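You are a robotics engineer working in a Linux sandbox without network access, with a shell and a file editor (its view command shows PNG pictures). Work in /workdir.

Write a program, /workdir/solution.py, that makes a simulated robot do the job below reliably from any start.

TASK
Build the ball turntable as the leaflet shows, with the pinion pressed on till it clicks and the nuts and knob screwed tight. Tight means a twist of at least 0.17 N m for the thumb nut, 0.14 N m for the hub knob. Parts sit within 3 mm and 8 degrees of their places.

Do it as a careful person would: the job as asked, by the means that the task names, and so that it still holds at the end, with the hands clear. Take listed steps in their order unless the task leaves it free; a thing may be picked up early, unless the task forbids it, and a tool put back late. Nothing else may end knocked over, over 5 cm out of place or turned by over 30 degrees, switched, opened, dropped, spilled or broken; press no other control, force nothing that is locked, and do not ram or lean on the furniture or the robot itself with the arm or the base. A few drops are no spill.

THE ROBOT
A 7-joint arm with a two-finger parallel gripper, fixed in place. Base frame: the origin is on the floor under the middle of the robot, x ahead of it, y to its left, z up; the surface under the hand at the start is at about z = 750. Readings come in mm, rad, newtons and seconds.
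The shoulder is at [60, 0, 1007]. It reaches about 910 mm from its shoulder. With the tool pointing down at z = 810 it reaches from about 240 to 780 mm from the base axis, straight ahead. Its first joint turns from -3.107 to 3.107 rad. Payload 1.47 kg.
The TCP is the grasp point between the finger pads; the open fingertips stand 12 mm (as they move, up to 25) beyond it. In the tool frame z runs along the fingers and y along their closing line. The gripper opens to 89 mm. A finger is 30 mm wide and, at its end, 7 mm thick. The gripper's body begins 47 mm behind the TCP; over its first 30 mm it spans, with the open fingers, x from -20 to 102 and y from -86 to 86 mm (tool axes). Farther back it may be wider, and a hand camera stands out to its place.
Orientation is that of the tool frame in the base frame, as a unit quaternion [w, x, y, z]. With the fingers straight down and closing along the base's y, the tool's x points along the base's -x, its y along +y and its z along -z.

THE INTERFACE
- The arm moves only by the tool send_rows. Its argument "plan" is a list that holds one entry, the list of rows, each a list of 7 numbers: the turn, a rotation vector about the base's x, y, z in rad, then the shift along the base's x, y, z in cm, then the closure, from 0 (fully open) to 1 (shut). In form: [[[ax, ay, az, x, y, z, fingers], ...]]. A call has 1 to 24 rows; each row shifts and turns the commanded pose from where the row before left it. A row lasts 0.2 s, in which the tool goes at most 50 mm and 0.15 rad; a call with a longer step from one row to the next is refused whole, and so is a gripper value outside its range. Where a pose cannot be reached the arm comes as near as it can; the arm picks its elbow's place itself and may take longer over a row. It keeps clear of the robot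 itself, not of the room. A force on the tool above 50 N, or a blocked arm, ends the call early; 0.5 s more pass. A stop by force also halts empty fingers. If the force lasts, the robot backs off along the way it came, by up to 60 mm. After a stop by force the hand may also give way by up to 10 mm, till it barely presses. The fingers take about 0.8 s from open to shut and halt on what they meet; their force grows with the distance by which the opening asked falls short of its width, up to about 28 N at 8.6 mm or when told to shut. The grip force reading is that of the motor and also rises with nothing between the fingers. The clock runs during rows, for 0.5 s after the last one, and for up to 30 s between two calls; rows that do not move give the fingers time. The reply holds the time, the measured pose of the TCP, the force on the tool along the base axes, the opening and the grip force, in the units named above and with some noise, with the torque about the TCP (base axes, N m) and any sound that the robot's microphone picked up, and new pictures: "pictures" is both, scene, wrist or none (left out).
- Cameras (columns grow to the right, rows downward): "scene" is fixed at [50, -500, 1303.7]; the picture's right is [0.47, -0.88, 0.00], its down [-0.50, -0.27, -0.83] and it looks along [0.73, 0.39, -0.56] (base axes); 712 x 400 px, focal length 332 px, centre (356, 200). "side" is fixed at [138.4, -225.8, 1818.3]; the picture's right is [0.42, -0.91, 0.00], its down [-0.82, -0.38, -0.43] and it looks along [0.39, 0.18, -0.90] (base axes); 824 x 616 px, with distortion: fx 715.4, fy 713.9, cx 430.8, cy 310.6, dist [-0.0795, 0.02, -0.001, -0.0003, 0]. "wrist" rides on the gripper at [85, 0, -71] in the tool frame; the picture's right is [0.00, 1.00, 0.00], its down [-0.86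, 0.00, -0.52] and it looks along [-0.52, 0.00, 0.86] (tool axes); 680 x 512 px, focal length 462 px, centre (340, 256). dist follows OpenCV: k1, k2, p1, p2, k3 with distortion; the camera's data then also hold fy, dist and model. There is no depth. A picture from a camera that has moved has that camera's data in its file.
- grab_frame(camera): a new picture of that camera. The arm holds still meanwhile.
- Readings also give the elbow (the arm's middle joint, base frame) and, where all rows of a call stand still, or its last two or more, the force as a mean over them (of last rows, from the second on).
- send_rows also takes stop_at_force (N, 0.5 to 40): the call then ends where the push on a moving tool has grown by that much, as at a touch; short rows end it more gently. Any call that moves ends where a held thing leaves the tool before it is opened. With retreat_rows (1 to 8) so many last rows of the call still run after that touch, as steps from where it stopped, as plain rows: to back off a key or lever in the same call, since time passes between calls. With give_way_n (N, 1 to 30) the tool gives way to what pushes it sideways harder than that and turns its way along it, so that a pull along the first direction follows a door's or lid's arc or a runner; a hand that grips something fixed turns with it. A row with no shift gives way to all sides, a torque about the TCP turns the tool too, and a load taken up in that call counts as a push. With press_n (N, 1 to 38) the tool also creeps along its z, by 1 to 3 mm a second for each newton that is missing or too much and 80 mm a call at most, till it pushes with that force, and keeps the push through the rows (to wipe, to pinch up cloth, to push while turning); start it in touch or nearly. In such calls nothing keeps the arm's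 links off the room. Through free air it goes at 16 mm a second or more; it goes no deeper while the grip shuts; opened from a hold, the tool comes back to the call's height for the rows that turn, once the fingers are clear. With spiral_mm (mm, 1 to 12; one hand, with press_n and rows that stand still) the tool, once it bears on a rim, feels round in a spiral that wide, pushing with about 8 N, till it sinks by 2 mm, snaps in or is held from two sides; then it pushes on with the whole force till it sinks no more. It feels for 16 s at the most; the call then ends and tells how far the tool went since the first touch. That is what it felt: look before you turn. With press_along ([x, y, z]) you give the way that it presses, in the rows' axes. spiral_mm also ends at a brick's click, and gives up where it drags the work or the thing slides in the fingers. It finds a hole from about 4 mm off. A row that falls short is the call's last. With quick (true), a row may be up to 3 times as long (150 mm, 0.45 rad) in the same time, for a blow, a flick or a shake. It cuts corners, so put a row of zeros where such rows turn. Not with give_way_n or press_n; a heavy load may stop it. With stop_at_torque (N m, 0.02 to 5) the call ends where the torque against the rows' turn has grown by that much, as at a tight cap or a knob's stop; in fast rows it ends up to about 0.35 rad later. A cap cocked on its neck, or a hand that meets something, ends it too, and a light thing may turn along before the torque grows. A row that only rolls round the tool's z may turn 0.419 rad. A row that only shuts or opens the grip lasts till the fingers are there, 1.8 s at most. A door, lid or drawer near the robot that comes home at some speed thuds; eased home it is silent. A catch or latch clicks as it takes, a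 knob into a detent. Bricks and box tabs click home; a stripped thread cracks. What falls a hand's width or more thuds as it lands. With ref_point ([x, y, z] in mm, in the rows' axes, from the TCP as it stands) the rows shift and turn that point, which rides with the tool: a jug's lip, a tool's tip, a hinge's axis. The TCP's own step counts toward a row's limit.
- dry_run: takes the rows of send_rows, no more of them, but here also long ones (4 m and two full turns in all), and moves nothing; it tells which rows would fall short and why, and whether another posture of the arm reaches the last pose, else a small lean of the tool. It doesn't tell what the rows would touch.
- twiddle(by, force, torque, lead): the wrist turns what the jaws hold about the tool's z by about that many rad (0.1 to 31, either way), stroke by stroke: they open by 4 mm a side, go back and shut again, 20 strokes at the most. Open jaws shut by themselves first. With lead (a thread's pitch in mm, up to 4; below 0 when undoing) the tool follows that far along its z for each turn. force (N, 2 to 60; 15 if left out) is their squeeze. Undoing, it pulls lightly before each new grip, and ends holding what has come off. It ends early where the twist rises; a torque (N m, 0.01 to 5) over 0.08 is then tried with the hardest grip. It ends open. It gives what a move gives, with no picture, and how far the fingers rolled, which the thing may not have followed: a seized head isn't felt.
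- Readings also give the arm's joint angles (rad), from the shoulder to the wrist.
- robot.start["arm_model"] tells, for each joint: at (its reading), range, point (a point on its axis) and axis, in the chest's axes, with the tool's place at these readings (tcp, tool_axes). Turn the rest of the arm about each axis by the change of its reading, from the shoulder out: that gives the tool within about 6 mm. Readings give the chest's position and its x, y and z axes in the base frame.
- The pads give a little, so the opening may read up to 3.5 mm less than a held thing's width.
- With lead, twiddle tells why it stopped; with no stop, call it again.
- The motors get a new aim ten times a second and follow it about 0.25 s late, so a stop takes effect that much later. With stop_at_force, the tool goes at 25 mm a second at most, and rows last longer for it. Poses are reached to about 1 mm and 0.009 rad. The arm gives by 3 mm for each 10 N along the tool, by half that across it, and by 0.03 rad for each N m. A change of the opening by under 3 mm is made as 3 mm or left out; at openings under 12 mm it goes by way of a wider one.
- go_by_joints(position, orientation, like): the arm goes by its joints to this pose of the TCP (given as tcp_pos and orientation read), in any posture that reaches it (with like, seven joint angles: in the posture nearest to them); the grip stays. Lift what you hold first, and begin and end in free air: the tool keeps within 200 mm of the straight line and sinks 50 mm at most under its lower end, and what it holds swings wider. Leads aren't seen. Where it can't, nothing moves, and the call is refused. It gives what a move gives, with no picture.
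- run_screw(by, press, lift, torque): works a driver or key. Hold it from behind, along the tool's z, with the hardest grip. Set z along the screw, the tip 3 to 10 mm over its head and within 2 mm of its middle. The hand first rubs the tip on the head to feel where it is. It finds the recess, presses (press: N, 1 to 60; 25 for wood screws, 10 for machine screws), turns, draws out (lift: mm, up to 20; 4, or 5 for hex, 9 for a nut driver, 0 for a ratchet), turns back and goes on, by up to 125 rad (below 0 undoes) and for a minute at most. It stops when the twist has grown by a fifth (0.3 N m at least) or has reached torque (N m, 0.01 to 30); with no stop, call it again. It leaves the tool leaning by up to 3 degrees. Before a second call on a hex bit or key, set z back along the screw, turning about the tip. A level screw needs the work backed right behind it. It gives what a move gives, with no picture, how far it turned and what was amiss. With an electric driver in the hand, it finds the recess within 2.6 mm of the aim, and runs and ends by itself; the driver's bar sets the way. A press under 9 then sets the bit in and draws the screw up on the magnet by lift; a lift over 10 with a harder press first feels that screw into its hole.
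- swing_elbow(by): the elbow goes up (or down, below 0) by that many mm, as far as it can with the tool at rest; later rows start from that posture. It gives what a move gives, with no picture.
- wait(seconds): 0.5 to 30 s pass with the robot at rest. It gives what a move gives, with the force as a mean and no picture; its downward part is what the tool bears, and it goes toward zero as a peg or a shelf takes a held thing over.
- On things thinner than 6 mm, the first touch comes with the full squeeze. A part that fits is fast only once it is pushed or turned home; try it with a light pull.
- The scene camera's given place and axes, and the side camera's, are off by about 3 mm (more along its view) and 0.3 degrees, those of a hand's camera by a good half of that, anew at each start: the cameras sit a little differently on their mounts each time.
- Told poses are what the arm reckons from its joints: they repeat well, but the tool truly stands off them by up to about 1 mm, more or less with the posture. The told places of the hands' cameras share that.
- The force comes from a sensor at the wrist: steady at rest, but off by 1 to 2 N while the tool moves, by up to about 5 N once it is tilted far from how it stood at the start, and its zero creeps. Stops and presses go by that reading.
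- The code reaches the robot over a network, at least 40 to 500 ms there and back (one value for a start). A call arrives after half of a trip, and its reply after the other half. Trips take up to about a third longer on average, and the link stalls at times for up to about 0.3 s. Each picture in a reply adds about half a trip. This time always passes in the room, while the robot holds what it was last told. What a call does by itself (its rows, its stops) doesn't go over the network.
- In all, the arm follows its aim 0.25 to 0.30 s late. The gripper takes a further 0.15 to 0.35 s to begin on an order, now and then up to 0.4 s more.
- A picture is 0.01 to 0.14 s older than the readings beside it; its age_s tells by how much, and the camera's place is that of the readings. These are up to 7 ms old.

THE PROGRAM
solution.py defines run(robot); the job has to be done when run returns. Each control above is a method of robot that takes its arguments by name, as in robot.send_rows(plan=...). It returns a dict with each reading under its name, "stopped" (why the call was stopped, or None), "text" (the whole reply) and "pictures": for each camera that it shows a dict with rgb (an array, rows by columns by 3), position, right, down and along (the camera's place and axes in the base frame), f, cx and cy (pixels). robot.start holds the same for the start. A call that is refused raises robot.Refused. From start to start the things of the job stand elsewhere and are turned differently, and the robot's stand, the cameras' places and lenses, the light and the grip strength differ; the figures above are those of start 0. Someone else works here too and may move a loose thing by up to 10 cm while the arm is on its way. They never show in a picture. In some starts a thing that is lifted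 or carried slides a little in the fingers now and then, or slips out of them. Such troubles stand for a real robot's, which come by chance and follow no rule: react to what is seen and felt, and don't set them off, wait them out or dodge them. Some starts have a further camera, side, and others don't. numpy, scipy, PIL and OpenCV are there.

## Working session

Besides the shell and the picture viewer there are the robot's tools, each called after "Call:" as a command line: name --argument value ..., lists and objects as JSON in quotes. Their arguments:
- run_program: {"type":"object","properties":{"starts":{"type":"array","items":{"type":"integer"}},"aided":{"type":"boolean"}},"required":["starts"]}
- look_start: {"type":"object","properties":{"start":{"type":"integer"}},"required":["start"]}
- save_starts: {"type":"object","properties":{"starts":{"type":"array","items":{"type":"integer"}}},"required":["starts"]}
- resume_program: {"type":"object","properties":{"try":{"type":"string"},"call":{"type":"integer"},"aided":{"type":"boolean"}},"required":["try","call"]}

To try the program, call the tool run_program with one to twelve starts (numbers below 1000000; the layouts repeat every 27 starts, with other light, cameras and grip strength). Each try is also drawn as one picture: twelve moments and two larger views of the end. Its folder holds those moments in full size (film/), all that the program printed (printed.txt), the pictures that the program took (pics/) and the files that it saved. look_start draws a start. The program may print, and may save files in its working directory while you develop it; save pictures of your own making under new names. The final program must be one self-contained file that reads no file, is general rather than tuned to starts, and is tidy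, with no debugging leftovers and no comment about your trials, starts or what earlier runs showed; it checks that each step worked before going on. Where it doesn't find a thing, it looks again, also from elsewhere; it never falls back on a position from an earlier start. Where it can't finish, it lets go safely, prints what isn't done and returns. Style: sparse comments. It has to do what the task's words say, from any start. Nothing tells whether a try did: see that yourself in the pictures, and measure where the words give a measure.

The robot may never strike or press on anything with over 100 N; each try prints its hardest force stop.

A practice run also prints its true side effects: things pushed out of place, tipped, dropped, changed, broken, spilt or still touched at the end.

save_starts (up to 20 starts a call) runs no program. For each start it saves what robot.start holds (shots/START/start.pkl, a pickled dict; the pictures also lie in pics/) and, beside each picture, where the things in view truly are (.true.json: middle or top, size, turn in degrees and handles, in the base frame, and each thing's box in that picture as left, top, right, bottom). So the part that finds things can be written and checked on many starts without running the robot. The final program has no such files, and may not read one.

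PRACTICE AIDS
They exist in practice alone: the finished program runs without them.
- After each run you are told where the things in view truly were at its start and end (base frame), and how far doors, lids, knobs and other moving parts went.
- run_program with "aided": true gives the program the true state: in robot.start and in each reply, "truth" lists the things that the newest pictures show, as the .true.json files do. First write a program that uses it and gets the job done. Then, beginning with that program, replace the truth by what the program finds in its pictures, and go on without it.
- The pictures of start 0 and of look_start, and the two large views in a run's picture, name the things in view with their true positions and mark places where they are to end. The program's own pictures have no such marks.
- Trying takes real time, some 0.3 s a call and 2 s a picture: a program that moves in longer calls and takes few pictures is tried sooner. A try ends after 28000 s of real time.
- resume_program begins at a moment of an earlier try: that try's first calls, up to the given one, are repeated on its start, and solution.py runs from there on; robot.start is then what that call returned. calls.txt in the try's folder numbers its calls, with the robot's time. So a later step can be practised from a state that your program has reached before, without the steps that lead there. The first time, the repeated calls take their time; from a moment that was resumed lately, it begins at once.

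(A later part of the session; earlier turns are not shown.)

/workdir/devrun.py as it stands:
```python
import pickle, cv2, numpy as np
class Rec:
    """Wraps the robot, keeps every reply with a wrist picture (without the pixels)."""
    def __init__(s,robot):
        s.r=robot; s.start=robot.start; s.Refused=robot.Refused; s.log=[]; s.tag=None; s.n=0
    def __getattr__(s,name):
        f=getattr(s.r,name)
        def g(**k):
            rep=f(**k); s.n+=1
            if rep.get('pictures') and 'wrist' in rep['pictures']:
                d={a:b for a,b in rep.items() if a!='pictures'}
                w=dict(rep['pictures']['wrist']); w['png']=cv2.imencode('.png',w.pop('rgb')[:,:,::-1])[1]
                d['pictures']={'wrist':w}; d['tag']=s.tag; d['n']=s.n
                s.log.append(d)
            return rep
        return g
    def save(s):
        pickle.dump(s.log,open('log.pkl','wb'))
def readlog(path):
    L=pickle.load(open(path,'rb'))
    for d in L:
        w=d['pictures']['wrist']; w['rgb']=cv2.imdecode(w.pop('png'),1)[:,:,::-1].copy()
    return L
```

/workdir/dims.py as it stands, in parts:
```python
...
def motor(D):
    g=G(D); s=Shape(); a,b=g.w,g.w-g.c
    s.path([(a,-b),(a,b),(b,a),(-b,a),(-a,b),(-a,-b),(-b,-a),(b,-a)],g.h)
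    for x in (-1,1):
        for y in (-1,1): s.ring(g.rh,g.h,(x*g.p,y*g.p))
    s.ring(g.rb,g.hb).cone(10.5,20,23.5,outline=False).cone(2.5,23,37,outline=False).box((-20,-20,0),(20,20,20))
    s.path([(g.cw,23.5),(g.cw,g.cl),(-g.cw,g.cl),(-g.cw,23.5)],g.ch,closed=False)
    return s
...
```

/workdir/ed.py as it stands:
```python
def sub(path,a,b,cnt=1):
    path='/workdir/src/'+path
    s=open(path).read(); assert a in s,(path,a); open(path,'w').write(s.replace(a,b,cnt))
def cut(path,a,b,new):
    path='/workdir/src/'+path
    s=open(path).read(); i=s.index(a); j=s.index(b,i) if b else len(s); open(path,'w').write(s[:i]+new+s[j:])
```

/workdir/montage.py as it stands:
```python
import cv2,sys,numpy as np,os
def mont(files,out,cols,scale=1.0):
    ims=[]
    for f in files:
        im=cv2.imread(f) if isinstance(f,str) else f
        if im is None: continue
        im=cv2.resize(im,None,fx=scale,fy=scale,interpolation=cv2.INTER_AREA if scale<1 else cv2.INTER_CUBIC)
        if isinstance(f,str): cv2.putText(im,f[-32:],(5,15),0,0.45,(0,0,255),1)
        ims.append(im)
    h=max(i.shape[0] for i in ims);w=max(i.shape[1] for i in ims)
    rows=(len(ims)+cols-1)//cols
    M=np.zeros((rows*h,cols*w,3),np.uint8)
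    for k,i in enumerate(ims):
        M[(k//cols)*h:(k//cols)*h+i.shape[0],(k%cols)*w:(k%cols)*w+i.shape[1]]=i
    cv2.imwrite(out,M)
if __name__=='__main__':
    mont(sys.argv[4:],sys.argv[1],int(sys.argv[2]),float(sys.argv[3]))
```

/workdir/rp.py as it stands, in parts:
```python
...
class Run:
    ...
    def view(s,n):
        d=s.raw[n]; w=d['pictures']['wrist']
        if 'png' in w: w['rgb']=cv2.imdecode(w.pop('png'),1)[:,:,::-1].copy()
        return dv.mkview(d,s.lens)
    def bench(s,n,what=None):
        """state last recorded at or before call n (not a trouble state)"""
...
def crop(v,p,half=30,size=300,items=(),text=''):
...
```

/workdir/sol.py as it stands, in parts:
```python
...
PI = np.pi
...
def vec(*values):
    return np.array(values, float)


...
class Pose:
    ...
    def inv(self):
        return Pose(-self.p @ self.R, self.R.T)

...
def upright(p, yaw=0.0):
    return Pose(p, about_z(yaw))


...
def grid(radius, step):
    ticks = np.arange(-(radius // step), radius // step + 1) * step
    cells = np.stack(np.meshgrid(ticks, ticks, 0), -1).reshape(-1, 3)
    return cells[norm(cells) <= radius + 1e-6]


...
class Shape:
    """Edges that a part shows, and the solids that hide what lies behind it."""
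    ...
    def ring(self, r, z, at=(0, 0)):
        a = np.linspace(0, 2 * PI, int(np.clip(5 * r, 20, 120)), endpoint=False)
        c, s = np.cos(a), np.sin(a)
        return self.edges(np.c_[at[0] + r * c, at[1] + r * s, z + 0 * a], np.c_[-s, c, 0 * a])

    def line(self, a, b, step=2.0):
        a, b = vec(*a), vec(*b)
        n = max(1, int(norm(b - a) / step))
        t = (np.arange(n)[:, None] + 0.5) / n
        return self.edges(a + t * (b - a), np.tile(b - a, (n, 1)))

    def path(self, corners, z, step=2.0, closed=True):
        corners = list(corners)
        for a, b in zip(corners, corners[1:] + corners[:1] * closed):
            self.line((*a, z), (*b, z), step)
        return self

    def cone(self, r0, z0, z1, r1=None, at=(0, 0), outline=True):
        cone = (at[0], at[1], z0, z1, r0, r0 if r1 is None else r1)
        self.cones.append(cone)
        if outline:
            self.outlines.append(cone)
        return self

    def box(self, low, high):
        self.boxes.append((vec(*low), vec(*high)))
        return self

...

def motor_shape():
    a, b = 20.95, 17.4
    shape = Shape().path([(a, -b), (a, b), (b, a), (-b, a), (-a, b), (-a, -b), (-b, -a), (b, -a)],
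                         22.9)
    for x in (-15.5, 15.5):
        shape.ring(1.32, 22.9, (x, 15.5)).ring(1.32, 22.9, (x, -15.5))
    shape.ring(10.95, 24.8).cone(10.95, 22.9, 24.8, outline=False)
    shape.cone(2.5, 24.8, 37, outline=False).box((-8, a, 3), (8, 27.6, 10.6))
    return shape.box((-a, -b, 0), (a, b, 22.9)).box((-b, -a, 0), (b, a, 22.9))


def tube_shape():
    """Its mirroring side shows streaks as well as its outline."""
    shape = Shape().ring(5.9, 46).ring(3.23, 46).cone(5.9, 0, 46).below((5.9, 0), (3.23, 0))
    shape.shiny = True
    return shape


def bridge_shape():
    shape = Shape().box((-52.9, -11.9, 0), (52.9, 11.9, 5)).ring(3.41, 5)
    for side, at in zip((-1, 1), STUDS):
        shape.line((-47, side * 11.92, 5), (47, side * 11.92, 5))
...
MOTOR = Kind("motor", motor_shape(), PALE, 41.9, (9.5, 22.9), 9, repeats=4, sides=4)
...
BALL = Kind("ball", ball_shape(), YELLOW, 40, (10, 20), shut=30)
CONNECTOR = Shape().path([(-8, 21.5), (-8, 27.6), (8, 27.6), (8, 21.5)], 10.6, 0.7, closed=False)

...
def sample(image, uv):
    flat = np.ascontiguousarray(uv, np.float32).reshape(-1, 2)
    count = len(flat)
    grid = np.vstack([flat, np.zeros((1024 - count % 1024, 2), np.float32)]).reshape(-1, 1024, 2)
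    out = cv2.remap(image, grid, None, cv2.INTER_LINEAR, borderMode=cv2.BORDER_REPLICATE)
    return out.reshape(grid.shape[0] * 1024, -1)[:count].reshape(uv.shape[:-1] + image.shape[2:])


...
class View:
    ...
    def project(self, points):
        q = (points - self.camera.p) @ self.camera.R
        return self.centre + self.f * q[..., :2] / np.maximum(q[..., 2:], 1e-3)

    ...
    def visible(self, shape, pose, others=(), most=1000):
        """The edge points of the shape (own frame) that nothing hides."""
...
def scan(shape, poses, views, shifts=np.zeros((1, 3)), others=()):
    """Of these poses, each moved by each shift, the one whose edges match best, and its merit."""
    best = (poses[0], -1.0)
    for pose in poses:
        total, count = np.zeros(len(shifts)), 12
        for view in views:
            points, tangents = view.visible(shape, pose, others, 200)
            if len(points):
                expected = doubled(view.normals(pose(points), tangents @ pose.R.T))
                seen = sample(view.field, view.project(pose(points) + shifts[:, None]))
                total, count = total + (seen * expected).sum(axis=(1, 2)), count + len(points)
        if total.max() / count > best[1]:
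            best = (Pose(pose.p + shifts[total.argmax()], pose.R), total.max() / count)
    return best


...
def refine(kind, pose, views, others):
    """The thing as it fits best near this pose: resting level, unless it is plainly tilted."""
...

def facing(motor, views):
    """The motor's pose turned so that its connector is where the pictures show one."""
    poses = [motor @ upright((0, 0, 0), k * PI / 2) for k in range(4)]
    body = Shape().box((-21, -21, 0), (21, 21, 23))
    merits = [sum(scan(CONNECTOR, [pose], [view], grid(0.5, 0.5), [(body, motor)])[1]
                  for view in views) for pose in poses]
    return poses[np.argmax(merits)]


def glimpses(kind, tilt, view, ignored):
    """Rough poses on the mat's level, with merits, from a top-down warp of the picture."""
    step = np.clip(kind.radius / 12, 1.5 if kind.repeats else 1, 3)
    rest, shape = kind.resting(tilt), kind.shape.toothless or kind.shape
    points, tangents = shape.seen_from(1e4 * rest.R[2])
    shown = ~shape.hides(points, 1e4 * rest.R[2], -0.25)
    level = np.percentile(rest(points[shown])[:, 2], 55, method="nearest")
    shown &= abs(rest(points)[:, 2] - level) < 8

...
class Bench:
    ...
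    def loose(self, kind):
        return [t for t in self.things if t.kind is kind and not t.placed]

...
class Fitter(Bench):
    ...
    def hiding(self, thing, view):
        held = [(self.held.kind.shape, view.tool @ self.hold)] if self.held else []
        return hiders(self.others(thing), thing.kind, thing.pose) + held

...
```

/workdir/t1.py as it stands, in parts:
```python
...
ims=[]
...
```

```bash
cd /workdir; sed -n '/== motor/,/#47/p' runs/018_start48/log.txt | cut -c1-170;  sed -n '/#70 /,/DONE motor/p' runs/018_start48/log.txt | cut -c1-170; sed -n '/#120 /,/#128/p' runs/018_start35/log.txt | cut -c1-170; grep -B3 by_joints runs/018_start48/log.txt | cut -c1-100 | head -40
```

```text
== motor
  #27  12  pic t=84 [496.6 276.5 840. ] F [-1.3 -0.1  0.5] gap 88.9  
    meas motor [495.3 327.3 752.7] t[ 0. -0.] y-133.9 m 0.67
    plan [495.2 327.3 791.2] t[ 0. -0.] y136.1 INV 59.9 
  #28  24  pic t=90 [495.  327.1 822.9] F [0. 0. 0.] gap 60.1  
    meas motor [498.1 328.7 754.1] t[ 0.5 -9.3] y-134.2 m 0.39
    plan [491.9 328.4 792.1] t[ 0.5 -9.3] y135.8 INV 59.9 
  #29  2   t=92 [486.3 328.3 823.4] F [ 0.6  0.1 -0.1] gap 60.1  
  #30  4 stop_at=6  t=94 [491.6 327.6 791.7] F [ 0.1  0.  -0.1] gap 60.1  
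  #31  2   t=96 [491.5 327.8 792. ] F [0.  0.1 0.2] gap 42.1  
  #32  2 stop_at=15  t=98 [492.  328.  802.1] F [ 0.1  0.1 -1.4] gap 42.1  
  #33  3  pic t=99 [491.7 328.1 816.5] F [ 0.2  0.  -1.7] gap 42.1  
    hold [ 0.1  0.  38.1] sup 0.76 n 170 world [497.9 328.3 779. ] t[ 0.3 -9.4] y-134.5
  #34  24   t=105 [630.4 121.  823.9] F [-0.4 -0.3 -1.7] gap 42.1  
  #35  2  pic t=106 [630.2 121.1 824.1] F [-0.4  0.  -1.8] gap 42.1  
    hold [ 0.4  0.  37.8] sup 0.84 n 170 world [630.3 121.4 786.3] t[ 0.1 -0.2] y-0.2
    follow base [630.6  86.4 767.9] t[-0.1 -0. ] y0.1 sup 0.89 n 172
  #36  1   t=107 [630.6 121.1 816.1] F [-0.1 -0.2 -2. ] gap 42.1  
  #37  2   t=108 [629.9 121.  815.9] F [ 0.   0.1 -1.8] gap 42.1  
  #38  2   t=110 [630.1 121.  815.7] F [ 0.   0.  -1.9] gap 42.1  
  #39  2   t=111 [630.4 121.3 815.9] F [-0.2 -0.1 -1.7] gap 42.1  
  #40  2   t=112 [630.5 119.9 816.1] F [ 0.2  0.1 -1.5] gap 42.1  
  #41  2   t=113 [630.8 121.1 816. ] F [-0.1  0.  -1.9] gap 42.1  
  #42  2   t=114 [630.1 120.7 816. ] F [ 0.1  0.  -1.6] gap 42.1  
    lined up, height 10.3 drop 0 tool [630.1 120.7 816. ] t[-0.1 -0.1] y-89.9 INV
  #43  4 stop_at=5  t=116 [631.  121.  815.6] F [-0.6  0.1 -0.2] gap 42.1 STOP row 3: force 
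  #44  2  pic t=117 [631.  121.  815.5] F [-0.2  0.2  0. ] gap 42.1  
    hold [ 0.6  0.  41.1] sup 0.86 n 170 world [631.1 121.5 774.4] t[-0.1 -0.2] y0.0
    height 6.4
  #45  6 press_n=8 spiral_=3  t=124 [628.8 120.  815.8] F [ 1.   0.5 -1.9] gap 42.1 STOP row 6: it sank and bears again, or is held from two sides the tool went since the
  #46  2  pic t=125 [628.8 120.  816.1] F [ 0.4  0.1 -2. ] gap 42.1  
    hold [ 0.6  0.  41. ] sup 0.88 n 170 world [630.  120.6 775.2] t[-0.1 -1.7] y0.1
    height 7.2
  #47  3 stop_at=5  t=127 [629.2 120.1 815.7] F [-0.2  0.  -0.1] gap 42.1 STOP row 3: force 
  #70  2 stop_at=15  t=202 [452.3 360.6 800.8] F [-0.2  0.  -1.6] gap 42.1  
  #71  3  pic t=204 [452.4 361.  815.5] F [-0.4 -0.1 -1.6] gap 42.1  
    hold [ 3.3 -0.  40.1] sup 0.86 n 167 world [455.  365.3 775.5] t[-0.2 -0.1] y150.1
  #72  24   t=210 [583.5 191.1 870.8] F [ 0.2  0.2 -1.6] gap 42.1  
  #73  13  pic t=213 [631.9 125.7 826.1] F [ 0.6  0.3 -2. ] gap 42.1  
    hold [ 3.5  0.  40. ] sup 0.85 n 167 world [631.9 120.6 786.3] t[-0.1  0. ] y0.0
    follow base [630.5  86.6 767.9] t[-0.1 -0. ] y0.1 sup 0.88 n 201
  #74  1   t=214 [632.2 125.7 818. ] F [ 0.2  0.3 -2.2] gap 42.1  
  #75  2   t=215 [631.2 126.4 818.5] F [ 0.4  0.3 -2.2] gap 42.1  
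  #76  2   t=216 [631.4 126.3 818.5] F [ 0.7  0.3 -2.1] gap 42.1  
  #77  2   t=218 [630.6 126.  818.2] F [ 0.6  0.4 -1.8] gap 42.1  
    lined up, height 10.5 drop 0 tool [630.6 126.  818.2] t[-12.3  -0. ] y-89.8 INV
  #78  4 stop_at=5  t=219 [631.1 126.  808.5] F [0.7 0.2 1.5] gap 42.1  
  #79  2  pic t=220 [631.  126.  808.5] F [1.6 0.5 2.3] gap 42.1  
    hold [ 3.5  0.  40. ] sup 0.84 n 167 world [631.1 121.1 768.7] t[ 0.  -0.1] y-0.0
    height 0.8
  #80  2   t=223 [630.8 126.  808.5] F [ 0.4  0.4 -0.1] gap 51.5  
  #81  3   t=224 [630.4 128.3 818.7] F [ 0.5  0.3 -0.5] gap 51.5  
  #82  3  pic t=226 [630.9 134.4 845.7] F [ 0.4  0.3 -0.2] gap 51.5  
  #83  9  pic t=228 [632.5  70.7 854. ] F [-1.1  0.   0.3] gap 88.6  
    at_seat motor [ 0.5 -0.5 -0.2] [630.9 120.5 767.6] t[-0.1 -0. ] y-0.0 m 0.69
DONE motor t=228 cpu=29
  #120  20 stop_at=5  t=284 [525.9 186.3 823.3] F [-1.3  0.   3.3] gap 12.1  
  #121  2  pic t=285 [525.9 186.3 823.3] F [-1.2  0.3  3.2] gap 12.1  
    hold [ 0.8  0.1 57. ] sup 0.78 n 79 world [538.1 186.2 767.6] t[-0.1 -0.1] y-44.8
    height 0.8
  #122  2   t=286 [525.5 186.5 821.1] F [-0.1  0.5 -0.5] gap 20.8  
  #123  3   t=288 [523.2 185.6 832.9] F [-0.3  0.2 -0.5] gap 20.8  
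  #124  3  pic t=289 [517.3 186.3 859.7] F [-0.1  0.4 -0.4] gap 20.8  
  #125  10  pic t=292 [494.4 210.7 856.8] F [-0.4  0.6 -0.5] gap 88.7  
    at_seat spacer tube [0.5 0.8 0.5] [538.  186.6 767.2] t[ 0.  -0.1] y-0.1 m 0.63
DONE spacer tube t=292 cpu=40
== spacer tube
  #126  7  pic t=294 [391.9 269.2 822.9] F [-0.5  0.6 -0.4] gap 88.7  
    meas spacer tube [456.8 233.5 756.3] t[ -6.8 -89.7] y175.7 m 0.36
    plan [449.1 234.1 782.1] t[ 2.  26.9] y-4.4 INV 29.8 
  #127  24   t=300 [440.6 244.6 824.1] F [-0.3  0.5 -0.5] gap 30.4  
  #128  12  pic t=303 [459.4 234.5 801.7] F [-0.1  0.5 -0.4] gap 30.4  
== base
  #1  2   t=1 [ 244.2  299.4 1083.1] F [ 0.1  0.  -0.1] gap 88.9  
  #2 go_by_joints    t=3 [ 527.9  317.7 1070.5] F [-1.7 -0.1  0.8] gap 88.9  
--
  #51  2   t=148 [629.4 121.2 816. ] F [-0.3  3.8 -3.2] gap 42.1  
  #52  9  pic t=151 [632.9 118.7 833.8] F [-2.   1.3  6.1] gap 42.1  
  #53  9   t=154 [ 630.9  117.2 1044.4] F [ 0.  -0.1 -1.6] gap 42.1  
  #54 go_by_joints    t=155 [ 500.3   90.2 1057.4] F [ 0.1  0.  -1.8] gap 42.1  
--
  #127  4   t=362 [631.5 138.  829.5] F [ 0.8  0.2 -0.4] gap 28.8  
  #128  3  pic t=364 [631.4 143.3 857.4] F [ 0.8  0.3 -0.4] gap 28.8  
  #129  8   t=366 [ 631.2  142.8 1049.6] F [ 0.4  0.4 -0.3] gap 28.8  
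  #130 go_by_joints    t=370 [ 496.9  109.3 1057.2] F [ 0.2  0.2 -0.2] gap 28.8  
--
DONE pinion t=396 cpu=65
== big gear
  #139  9   t=398 [ 631.1  120.8 1049.7] F [ 0.3  0.  -0.7] gap 0.0  
  #140 go_by_joints    t=401 [ 499.9   93.8 1056.7] F [ 0.1  0.3 -0.3] gap 0.0  
--
  #192  3  pic t=538 [686.   67.9 859.1] F [-0.9  0.3  0.1] gap 20.9  
  #193  2   t=540 [685.1  67.6 859.3] F [-0.4  0.   0.3] gap 20.9  
  #194  8   t=542 [ 646.1   64.3 1049.3] F [-0.7  0.2 -0.1] gap 20.9  
  #195 go_by_joints    t=544 [ 507.6   48.1 1057.4] F [0.2 0.5 0.1] gap 20.9  
--
    meas thumb nut [732.6 114.5 756.6] t[-0. -0.] y-0.0 m 0.72
    plan [732.6 114.5 787.4] t[-0. -0.] y75.0 INV 42.5 
  #217  9   t=594 [ 707.8  157.3 1049.4] F [ 0.9  1.1 -0.9] gap 88.9  
  #218 go_by_joints    t=598 [ 497.1  106.6 1057. ] F [ 0.5  0.1 -0.3] gap 88.9  
--
  #255  24   t=781 [589.2  86.5 885.9] F [-0.2  0.6  0.1] gap 37.4  
  #256  2  pic t=782 [589.3  86.  885.4] F [-0.3  0.2 -0.1] gap 37.4  
  #257  7   t=784 [588.4  87.7 966.2] F [ 0.   0.  -0.3] gap 37.4  
  #258 go_by_joints    t=790 [ 504.    73.1 1057.2] F [-0.3  0.  -0.4] gap 37.4  
--
    at_seat knob [-0.1  0.3  2.1] [631.1  39.9 861.8] t[-0.  0.] y0.1 m 0.52
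  #331  19  pic t=1195 [630.4  38.6 917.3] F [ 0.3  0.5 -0.5] gap 38.2  
  #332  6   t=1198 [629.3  42.1 960. ] F [ 0.1  0.4 -0.4] gap 38.2  
  #333 go_by_joints    t=1204 [ 509.2   33.1 1056.9] F [ 0.2  0.4 -0.2] gap 38.2  
```

```bash
cd /workdir; grep "meas\|MISS" runs/018_start35/log.txt | tail -22 | cut -c1-100; cat > /tmp/v.py <<'EOF'
from rp import *
r=Run('018',35); ims=[]
for n,p in ((126,(435,237,756)),(128,(435,237,756)),(135,(452,205,756))):
    ims.append(crop(r.view(n),vec(*p),45,400,text=str(n)))
r=Run('018',48)
for n,p in ((27,(495,328,770)),(28,(495,328,770)),(33,(497,328,795)),(35,(630,121,800)),(65,(454,366,770))):
    ims.append(crop(r.view(n),vec(*p),45,400,text=str(n)))
cv2.imwrite('pics/x.png',np.vstack([np.hstack(ims[:4]),np.hstack(ims[4:])]))
EOF
PYTHONPATH=. python3 /tmp/v.py
```

```text
    meas spacer tube [411.5 237.1 755.8] t[ 7.1 89.7] y-4.6 m 0.36
    meas spacer tube [451.7 183.6 752.8] t[-87.6   0.4] y102.9 m 0.25
    MISS spacer tube [470.7 589.7 756.5] t[10.4 89.4] y173.4 m 0.04
    meas spacer tube [469.5 593.6 756.5] t[-1.  87.4] y-172.5 m 0.31
    MISS spacer tube [469.6 594.6 752.7] t[ 0.2 89.9] y-173.3 m 0.18
    MISS spacer tube [ 767.5 -164.8  756. ] t[ -1.3 -90. ] y179.2 m 0.12
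    MISS spacer tube [ 771.  -167.   755.8] t[ -3.7 -89.9] y177.7 m 0.08
    meas spacer tube [457.4 232.9 756.8] t[ 9.3 84.9] y-173.9 m 0.43
    meas spacer tube [ 704.4 -154.9  755.8] t[ 0.1 -0. ] y0.0 m 0.25
    MISS spacer tube [ 707.2 -155.2  753.2] t[-0.1  0. ] y-0.0 m 0.13
    MISS spacer tube [ 768.4 -129.2  755.8] t[22.6 87.1] y165.5 m 0.07
    MISS spacer tube [ 764.3 -133.6  756.1] t[23.1 87. ] y165.1 m 0.14
    MISS spacer tube [437.6 589.7 756. ] t[-87.  -22.9] y104.7 m 0.01
    MISS spacer tube [435.4 598.2 755.6] t[87.5 21. ] y103.5 m 0.01
    MISS spacer tube [ 701.5 -147.8  755.9] t[0. 0.] y0.0 m 0.00
    MISS spacer tube [ 698.1 -149.3  755.6] t[0. 0.] y0.0 m 0.00
    MISS spacer tube [470.7 592.8 755.9] t[ -0.5 -90. ] y179.7 m 0.04
    meas spacer tube [469.6 593.8 756.4] t[ 0.1 90. ] y179.9 m 0.29
    MISS spacer tube [469.7 594.8 752.4] t[ 0.3 89.9] y179.8 m 0.06
    MISS spacer tube [450.7 249.4 749.2] t[-0.  0.] y0.0 m 0.06
    MISS spacer tube [443.6 247.8 749.2] t[-0.  0.] y0.0 m 0.01
    meas spacer tube [ 727.6 -122.4  762.1] t[82.7 21.9] y103.2 m 0.24Traceback (most recent call last):
  File "/tmp/v.py", line 1, in <module>
    from rp import *
  File "/workdir/rp.py", line 2, in <module>
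    import sol
  File "/workdir/sol.py", line 8, in <module>
    import cv2
ModuleNotFoundError: No module named 'cv2'
```

View /workdir/pics/x.png

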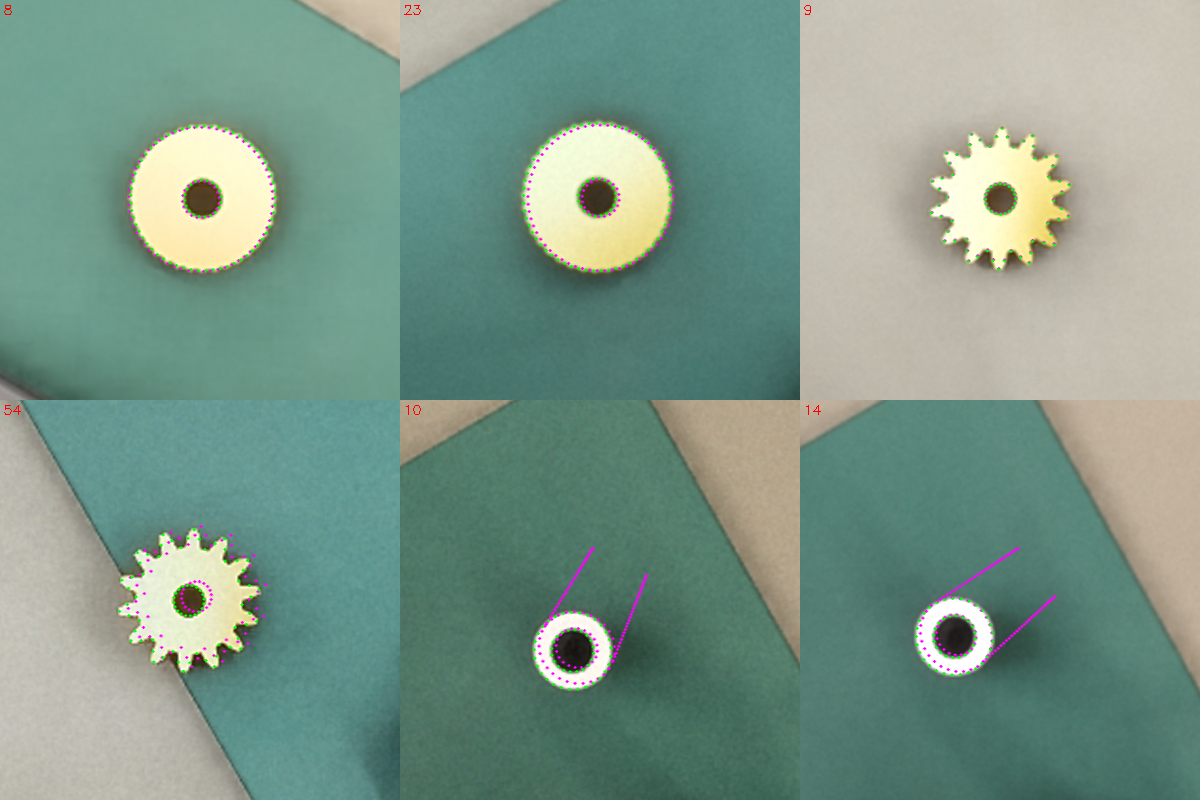

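```bash
cd /workdir; cp /tmp/v.py v.py; python3 v.py
```

```text
(no output)
```

View /workdir/pics/x.png

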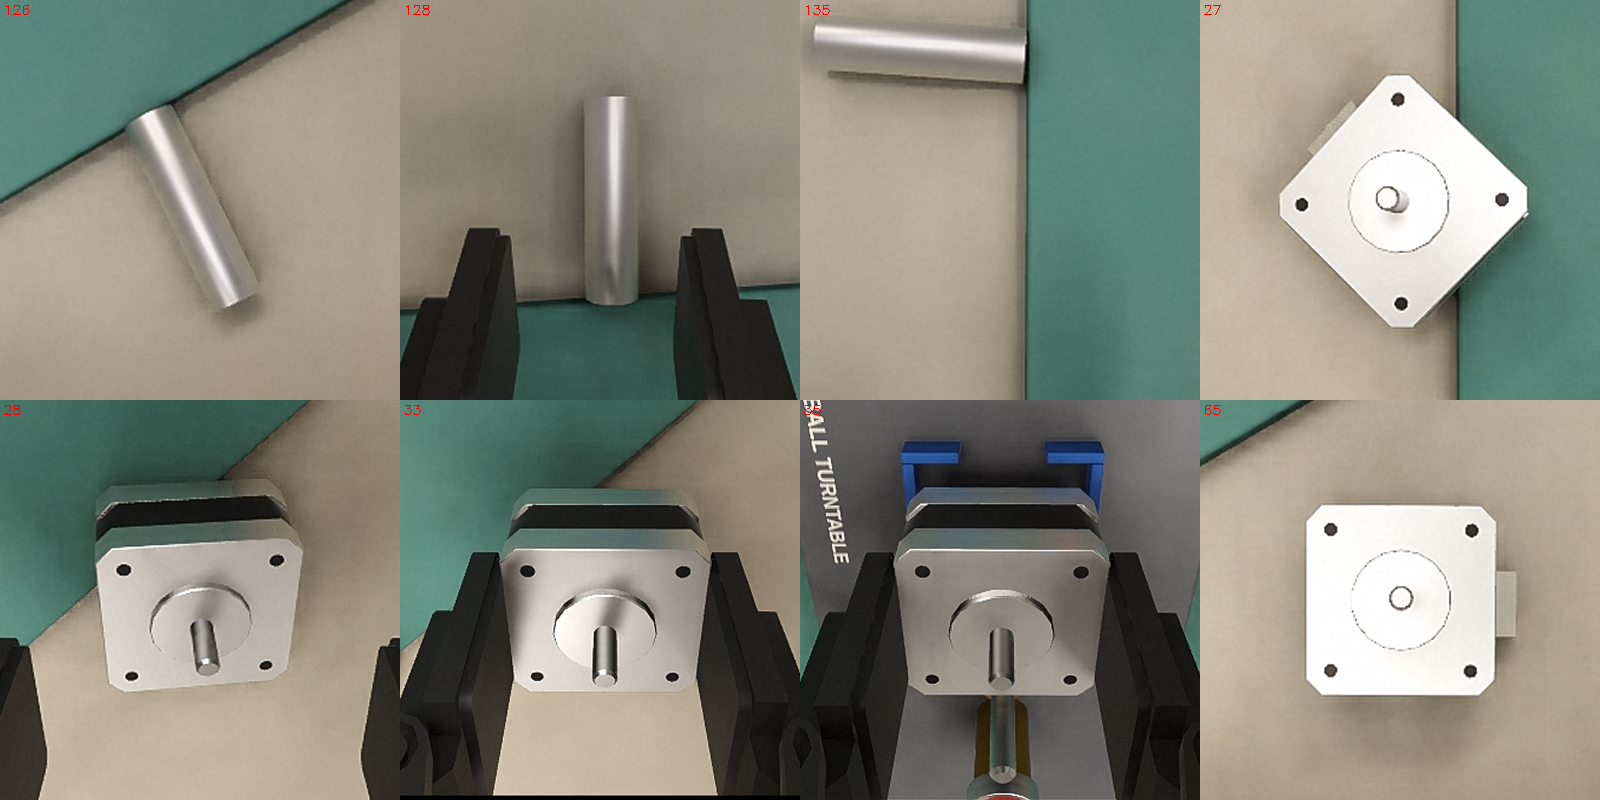

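```bash
cd /workdir; cat t1.py | head -40; cat t2.py | head -40; cat dv.py; cat > v.py <<'EOF'
from rp import *
r=Run('018',48); ims=[]
for n in (33,71):
    v=r.view(n); b=r.bench(n,'take'); po=v.tool@b.hold
    eye=po.inv()(v.eye); k=int(np.round(np.arctan2(eye[1],eye[0])/(PI/2)))-1
    po=po@upright((0,0,0),k*PI/2)
    for x in (-13,0):
        z=np.arange(-2,25,.5); c=sample(v.rgb,v.project(po(np.c_[0*z+x,0*z+20.95,z]))).mean(1)
        print(n,x,' '.join(f'{a:g}:{q:.0f}' for a,q in zip(z,c)))
    ims.append(crop(v,po((0,10,15)),35,700,[(CONNECTOR,po)] if n==71 else []))
cv2.imwrite('pics/x.png',np.hstack(ims))
EOF
python3 v.py
```

```text
from rp import *
ims=[]
for s,n,k in [(8,171,NUT),(23,179,NUT),(9,62,PINION),(54,73,PINION),(10,93,TUBE),(14,91,TUBE)]:
    r=Run('015',s); v=r.view(n); b=r.bench(n)
    t=min(b.loose(k),key=lambda t:-t.merit); others=b.hiding(t,v)
    pose,m=scan(k.shape,tooth_turns(k,t.pose),[v],grid(12,.7),others); f=refine(k,pose,[v],others)
    print(s,P(t.pose),'scan',round(m,2),P(f.pose),f.merit,colour_share(k,f.pose,[v],others), v.hsv[tuple(v.project(f.pose((6,0,k.height))[None])[0].astype(int)[::-1])])
    ims.append(crop(v,t.middle,35,400,[(k.shape,t.pose),(k.shape,f.pose)],str(s)))
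mont(ims,'pics/x.png',3)
from rp import *
import time
# empty-seat false positives and true positives of at_seat
import re
for s in (0,25,21,3,8,2,23,10):
    r=Run('015',s); out=[]
    for st in r.states:
        if st['what']!='confirm': continue
        n=st['n']; b=r.bench(n,'confirm'); v=r.view(n); v0=r.view(max(k for k in r.raw if k<n))
        for t in b.things:
            if t.kind is PINION: t.pose=raised(t.pose,2)
        todo=[x for x in b.seats if not x.thing]
        cur=todo[0]; t0=time.time(); th=b.at_seat(cur,[v0,v]); dt=time.time()-t0
        o=f'{cur.kind.name[-3:]} {th.merit:.2f}{"" if cur.holds(th) else " NOT "+str((th.pose.p-cur.target().p).round(1))}'
        th.placed=True; cur.thing=th; b.things=[t for t in b.things if t.placed]+[th]
        if len(todo)>1: o+=f'/{b.at_seat(todo[1],[v0,v]).merit:.2f}'
        out.append(o)
    print(s,' | '.join(out))
import cv2,json,numpy as np
from montage import mont
def load(path):
    d=json.load(open(path.replace('.png','.json')))
    d['rgb']=cv2.imread(path)[:,:,::-1].copy()
    return d
def Rc(d):
    M=np.array([d['right'],d['down'],d['along']],float); u,_,v=np.linalg.svd(M); return u@v
def proj(d,P):
    q=(np.asarray(P,float)-d['position'])@Rc(d).T
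    return np.stack([d['cx']+d['f']*q[...,0]/q[...,2],d['cy']+d['f']*q[...,1]/q[...,2]],-1)
def ray(d,uv):
    r=np.array([(uv[0]-d['cx'])/d['f'],(uv[1]-d['cy'])/d['f'],1])@Rc(d); return r/np.linalg.norm(r)
def onz(d,uv,z):
    r=ray(d,uv); p=np.array(d['position']); return p+r*(z-p[2])/r[2]
def tri(obs):
    A=np.zeros((3,3));b=np.zeros(3)
    for d,uv in obs:
        r=ray(d,uv);M=np.eye(3)-np.outer(r,r);A+=M;b+=M@np.array(d['position'])
    P=np.linalg.solve(A,b)
    return P.round(2),[np.round(proj(d,P)-uv,1).tolist() for d,uv in obs]
def rect(d,c,z,half,res,grid=10):
    n=int(2*half/res); g=(np.arange(n)-(n-1)/2)*res
    Y,X=np.meshgrid(c[1]+g,c[0]+g)
    uv=proj(d,np.stack([X,Y,np.full_like(X,z)],-1)).astype(np.float32)
    im=cv2.remap(d['rgb'][:,:,::-1],uv[...,0],uv[...,1],cv2.INTER_CUBIC)
    if grid:
        for k in np.arange(-(half//grid)*grid,half,grid):
            i=int(round(k/res+(n-1)/2))
            if 0<=i<n:
                im[i,::6]=(255,0,255); im[::6,i]=(255,0,255)
    return im
def crop(d,uv,h,s):
    im=cv2.getRectSubPix(d['rgb'][:,:,::-1].copy(),(2*h+1,2*h+1),(float(uv[0]),float(uv[1])))
    return cv2.resize(im,None,fx=s,fy=s,interpolation=cv2.INTER_CUBIC)
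import sol
def rep(path,gap=88.8):
    d=load(path); d={k:(np.array(v) if isinstance(v,list) else v) for k,v in d.items()}
    return d
def given_mount(start):
    import pickle
    d=pickle.load(open(f'/workdir/shots/{start}/start.pkl','rb'))
    w=d['pictures']['wrist']; R=Rc(w).T@sol.LENS_AXES.T
    return (w['position']-np.array(d['tcp_pos']))@R
def view(path,mount,lens=None,gap=88.8):
    d=rep(path); R=Rc(d).T@sol.LENS_AXES.T
    v=sol.View({'pictures':{'wrist':d},'tcp_pos':d['position']-R@mount,'finger_gap':gap},lens or sol.Pose(mount,sol.LENS_AXES))
    v.raw=d['rgb']; return v
def overlay(v,items,s=2,box=None,others=()):
    im=cv2.resize(np.clip(getattr(v,'raw',v.rgb),0,255).astype(np.uint8)[:,:,::-1],None,fx=s,fy=s,interpolation=cv2.INTER_CUBIC)
    alluv=[]
    for sh,po in items:
        P,T=v.visible(sh,po,others); uv=v.project(po(P)); alluv.append(uv)
        for u in uv:
            cv2.circle(im,(int((u[0]+.5)*s*16-8),int((u[1]+.5)*s*16-8)),12,(255,0,255),-1,cv2.LINE_AA,4)
    if box is not None:
        uv=np.vstack(alluv)
        if len(uv)==0: return im[:10,:10]
        lo=np.maximum((uv.min(0)-box)*s,0).astype(int); hi=((uv.max(0)+box)*s).astype(int)
        im=im[lo[1]:hi[1],lo[0]:hi[0]]
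    return im
from devrun import readlog
import glob
def logs(pat):
    return {int(p.split('_start')[1].split('/')[0]):readlog(p) for p in sorted(glob.glob(f'/workdir/runs/{pat}/log.pkl')+glob.glob(f'/workdir/runs/{pat}/*/log.pkl'))}
def mkview(d,lens=None):
    v=sol.View(d,lens or sol.Pose([85,0,-71],sol.LENS_AXES)); v.raw=d['pictures']['wrist']['rgb']; v.d=d; return v
def ortho(v,z,x0,x1,y0,y1,res):
    X,Y=np.meshgrid(np.arange(x0,x1,res),np.arange(y0,y1,res),indexing='ij')
    uv=v.project(np.stack([X,Y,X*0+z],-1)); return sol.sample(v.rgb,uv),v.shows(uv)
33 -13 -2:67 -1.5:67 -1:66 -0.5:70 0:91 0.5:96 1:96 1.5:98 2:98 2.5:100 3:101 3.5:101 4:101 4.5:101 5:101 5.5:101 6:110 6.5:125 7:82 7.5:38 8:29 8.5:30 9:29 9.5:28 10:28 10.5:29 11:29 11.5:29 12:29 12.5:28 13:27 13.5:27 14:28 14.5:28 15:27 15.5:35 16:75 16.5:104 17:103 17.5:105 18:106 18.5:106 19:107 19.5:104 20:106 20.5:107 21:107 21.5:108 22:108 22.5:126 23:203 23.5:202 24:184 24.5:182
33 0 -2:49 -1.5:49 -1:51 -0.5:59 0:81 0.5:89 1:92 1.5:93 2:90 2.5:90 3:92 3.5:93 4:94 4.5:95 5:96 5.5:98 6:111 6.5:128 7:67 7.5:30 8:27 8.5:27 9:27 9.5:27 10:27 10.5:28 11:28 11.5:27 12:26 12.5:26 13:27 13.5:27 14:27 14.5:27 15:27 15.5:36 16:78 16.5:102 17:101 17.5:100 18:102 18.5:101 19:101 19.5:100 20:100 20.5:102 21:103 21.5:103 22:103 22.5:120 23:199 23.5:206 24:185 24.5:187
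71 -13 -2:112 -1.5:112 -1:114 -0.5:116 0:123 0.5:128 1:129 1.5:130 2:130 2.5:130 3:130 3.5:130 4:130 4.5:130 5:132 5.5:133 6:135 6.5:112 7:38 7.5:20 8:21 8.5:21 9:21 9.5:21 10:22 10.5:23 11:22 11.5:21 12:21 12.5:22 13:22 13.5:23 14:23 14.5:22 15:22 15.5:54 16:131 16.5:137 17:138 17.5:139 18:140 18.5:142 19:140 19.5:139 20:138 20.5:139 21:140 21.5:142 22:143 22.5:160 23:146 23.5:127 24:127 24.5:126
71 0 -2:131 -1.5:131 -1:132 -0.5:142 0:140 0.5:124 1:119 1.5:115 2:115 2.5:115 3:115 3.5:113 4:113 4.5:113 5:111 5.5:110 6:108 6.5:107 7:99 7.5:39 8:17 8.5:19 9:20 9.5:22 10:22 10.5:21 11:20 11.5:20 12:20 12.5:21 13:21 13.5:21 14:21 14.5:21 15:21 15.5:43 16:136 16.5:143 17:142 17.5:143 18:143 18.5:144 19:144 19.5:144 20:144 20.5:143 21:145 21.5:145 22:145 22.5:158 23:140 23.5:121 24:123 24.5:122
```

View /workdir/pics/x.png

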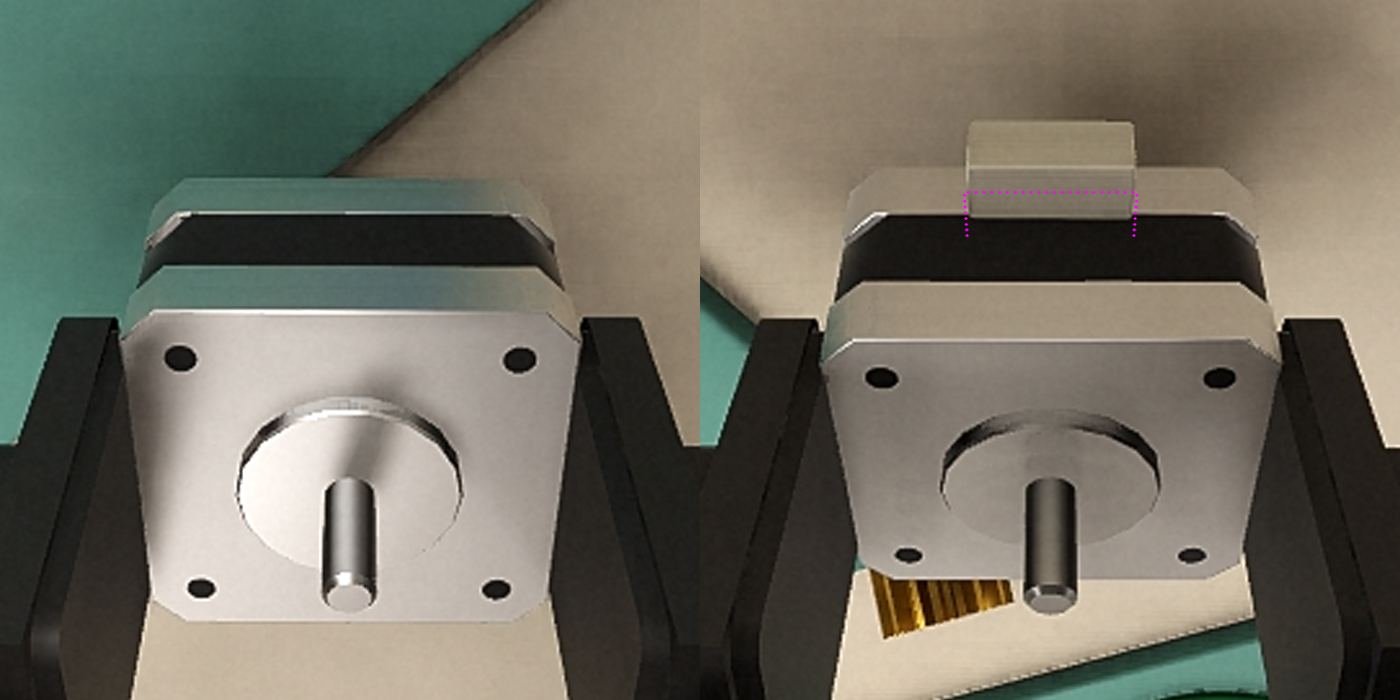

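```bash
cd /workdir; cat > v.py <<'EOF'
from rp import *
r=Run('018',48); ims=[]
def conn(top,front,bot,h=8):
    s=Shape().path([(-h,21.5),(-h,front),(h,front),(h,21.5)],top,.7,closed=False).line((-h,front,bot),(h,front,bot),.7)
    for x in (-h,h): s.line((x,front,bot),(x,front,top),.7)
    return s
data=[]
for n,w in ((65,'measure'),(66,'measure'),(71,'take'),(73,'measure_hold')):
    v=r.view(n); b=r.bench(n,w)
    po=v.tool@b.hold if b.held else b.loose(MOTOR)[0].pose
    data.append((v,po))
res=[]
for top,front,bot,h in itertools.product(np.arange(6,8.1,.25),np.arange(26,28.3,.25),np.arange(0,2.1,.5),(7.75,8,8.25)):
    s=conn(top,front,bot,h); res.append((sum(scan(s,[po],[v],others=[(Shape().box((-21,-21,0),(21,21,23)),po)])[1] for v,po in data),top,front,bot,h))
res.sort(reverse=True); print(np.array(res[:6]))
s=conn(*res[0][1:])
mont([crop(v,po((0,24,5)),16,380,[(s,po)]) for v,po in data],'pics/x.png',4)
EOF
python3 v.py
```

```text
[[ 1.89  7.   27.75  0.5   8.  ]
 [ 1.86  7.25 28.    1.    8.  ]
 [ 1.82  6.75 27.75  0.5   8.  ]
 [ 1.82  7.   27.75  1.    8.  ]
 [ 1.81  7.   28.    1.    8.  ]
 [ 1.78  6.75 27.5   0.5   8.  ]]
```

View /workdir/pics/x.png

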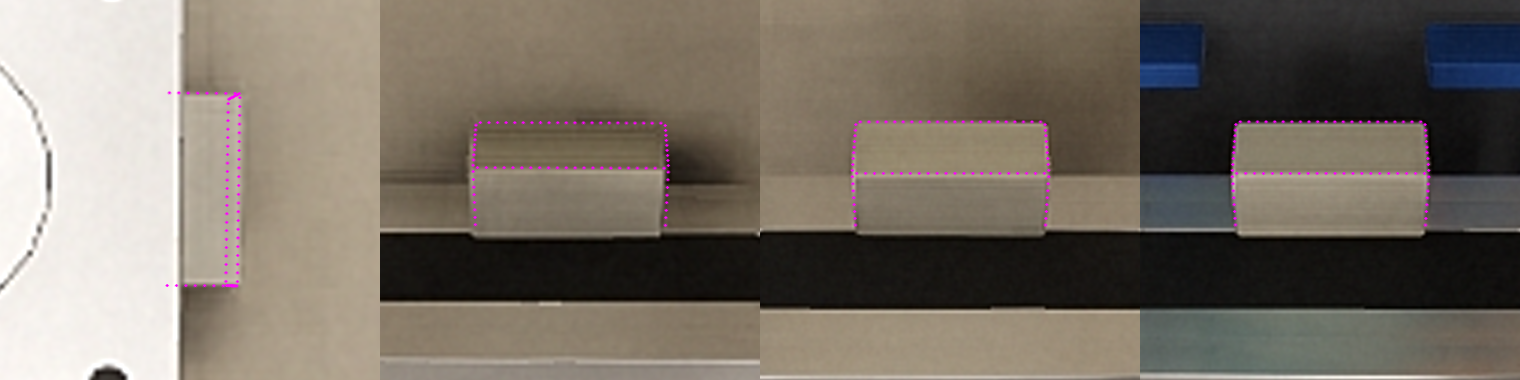

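```bash
cd /workdir; cp sol.py sol_prev.py; cat > /tmp/e.py <<'EOF'
import sys; sys.path.insert(0,'/workdir')
from ed import *
cut('c_parts.py','def motor_shape():','def tube_shape','''def motor_shape():
    a, b = 20.95, 17.4
    shape = Shape().path([(a, -b), (a, b), (b, a), (-b, a), (-a, b), (-a, -b), (-b, -a), (b, -a)],
                         22.9)
    for x in (-15.5, 15.5):
        shape.ring(1.32, 22.9, (x, 15.5)).ring(1.32, 22.9, (x, -15.5))
    for side, z in itertools.product((-a, a), (7.05, 15.75)):
        shape.line((-16, side, z), (16, side, z), 4).line((side, -16, z), (side, 16, z), 4)
    shape.ring(10.95, 24.8).cone(10.95, 22.9, 24.8, outline=False)
    shape.cone(2.5, 24.8, 37, outline=False).box((-8, a, 1), (8, 27.8, 7))
    return shape.box((-a, -b, 0), (a, b, 22.9)).box((-b, -a, 0), (b, a, 22.9))


def connector_shape():
    shape = Shape().path([(-8, 21.5), (-8, 27.8), (8, 27.8), (8, 21.5)], 7, 0.7, closed=False)
    for x in (-8, 8):
        shape.line((x, 27.8, 0.7), (x, 27.8, 7), 0.7)
    return shape.line((-8, 27.8, 0.7), (8, 27.8, 0.7), 0.7).box((-8, 21, 0.7), (8, 27.8, 7))


''')
sub('c_parts.py','''CONNECTOR = Shape().path([(-8, 21.5), (-8, 27.6), (8, 27.6), (8, 21.5)], 10.6, 0.7, closed=False)''','CONNECTOR = connector_shape()')
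sub('e_fit.py','''                seen = sample(view.field, view.project(pose(points) + shifts[:, None]))
                total, count = total + (seen * expected).sum(axis=(1, 2)), count + len(points)
''','''                expected -= expected.mean(axis=0)  # so that a plain straight edge gains nothing
                seen = sample(view.field, view.project(pose(points) + shifts[:, None]))
                total += (seen * expected).sum(axis=(1, 2))
                count += np.square(expected).sum()
''')
cut('g_find.py','def facing(','def glimpses','''def facing(motor, views):
    """The motor's pose turned so that its connector is where the pictures show one."""
    def evidence(pose, view):
        shown = len(view.visible(CONNECTOR, pose, body)[0]) / len(CONNECTOR.points)
        return scan(CONNECTOR, [pose], [view], grid(1, 0.5), body)[1] - 0.25 * shown

    body = [(Shape().box((-21, -21, 0), (21, 21, 23)), motor)]
    poses = [motor @ upright((0, 0, 0), k * PI / 2) for k in range(4)]
    return max(poses, key=lambda pose: sum(evidence(pose, view) for view in views))


''')
EOF
python3 /tmp/e.py; sh mk.sh; cat > t4.py <<'EOF'
from rp import *
import glob
def ev(motor,view):
    body=[(Shape().box((-21,-21,0),(21,21,23)),motor)]; out=[]
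    for k in range(4):
        pose=motor@upright((0,0,0),k*PI/2)
        out.append(scan(CONNECTOR,[pose],[view],grid(1,.5),body)[1]-.25*len(view.visible(CONNECTOR,pose,body)[0])/len(CONNECTOR.points))
    return np.array(out)
for d in sorted(glob.glob('runs/01[458]_start*')):
    r=Run(d[5:8],d.split('start')[1])
    tk=[s for s in r.states if s['what']=='take' and s['held'] is not None and s['things'][s['held']][0]=='motor']
    for st in tk:
        ns=sorted(k for k in r.raw if k<st['n'])[-2:]; b=r.bench(ns[-1],'measure')
        if not b.loose(MOTOR): continue
        m=b.loose(MOTOR)[0]; vs=[r.view(n) for n in ns]; old=m.pose
        f=refine(MOTOR,old,vs,b.hiding(m,vs[-1]))
        print(d[5:],ns,f'{f.merit:.2f}',(f.pose.p-old.p).round(1),np.degrees([old.tilt,f.pose.tilt]).round(1),*[ev(f.pose,v) for v in vs])
EOF
python3 t4.py
```

```text
1569 sol.py
018_start35 [29, 31] 0.65 [ 0.   0.5 -0.1] [9.4 8.9] [ 0.38  0.   -0.08 -0.25] [ 0.33 -0.13  0.   -0.1 ]
018_start48 [27, 28] 0.65 [ 0.9 -1.1  1.4] [ 9.3 10.1] [-0.26 -0.17  0.28 -0.13] [-0.25 -0.11  0.   -0.08]
018_start48 [65, 66] 0.61 [-0.  0.  0.] [0.2 0.2] [ 0.36 -0.14 -0.14 -0.12] [ 0.21 -0.1   0.   -0.1 ]
```

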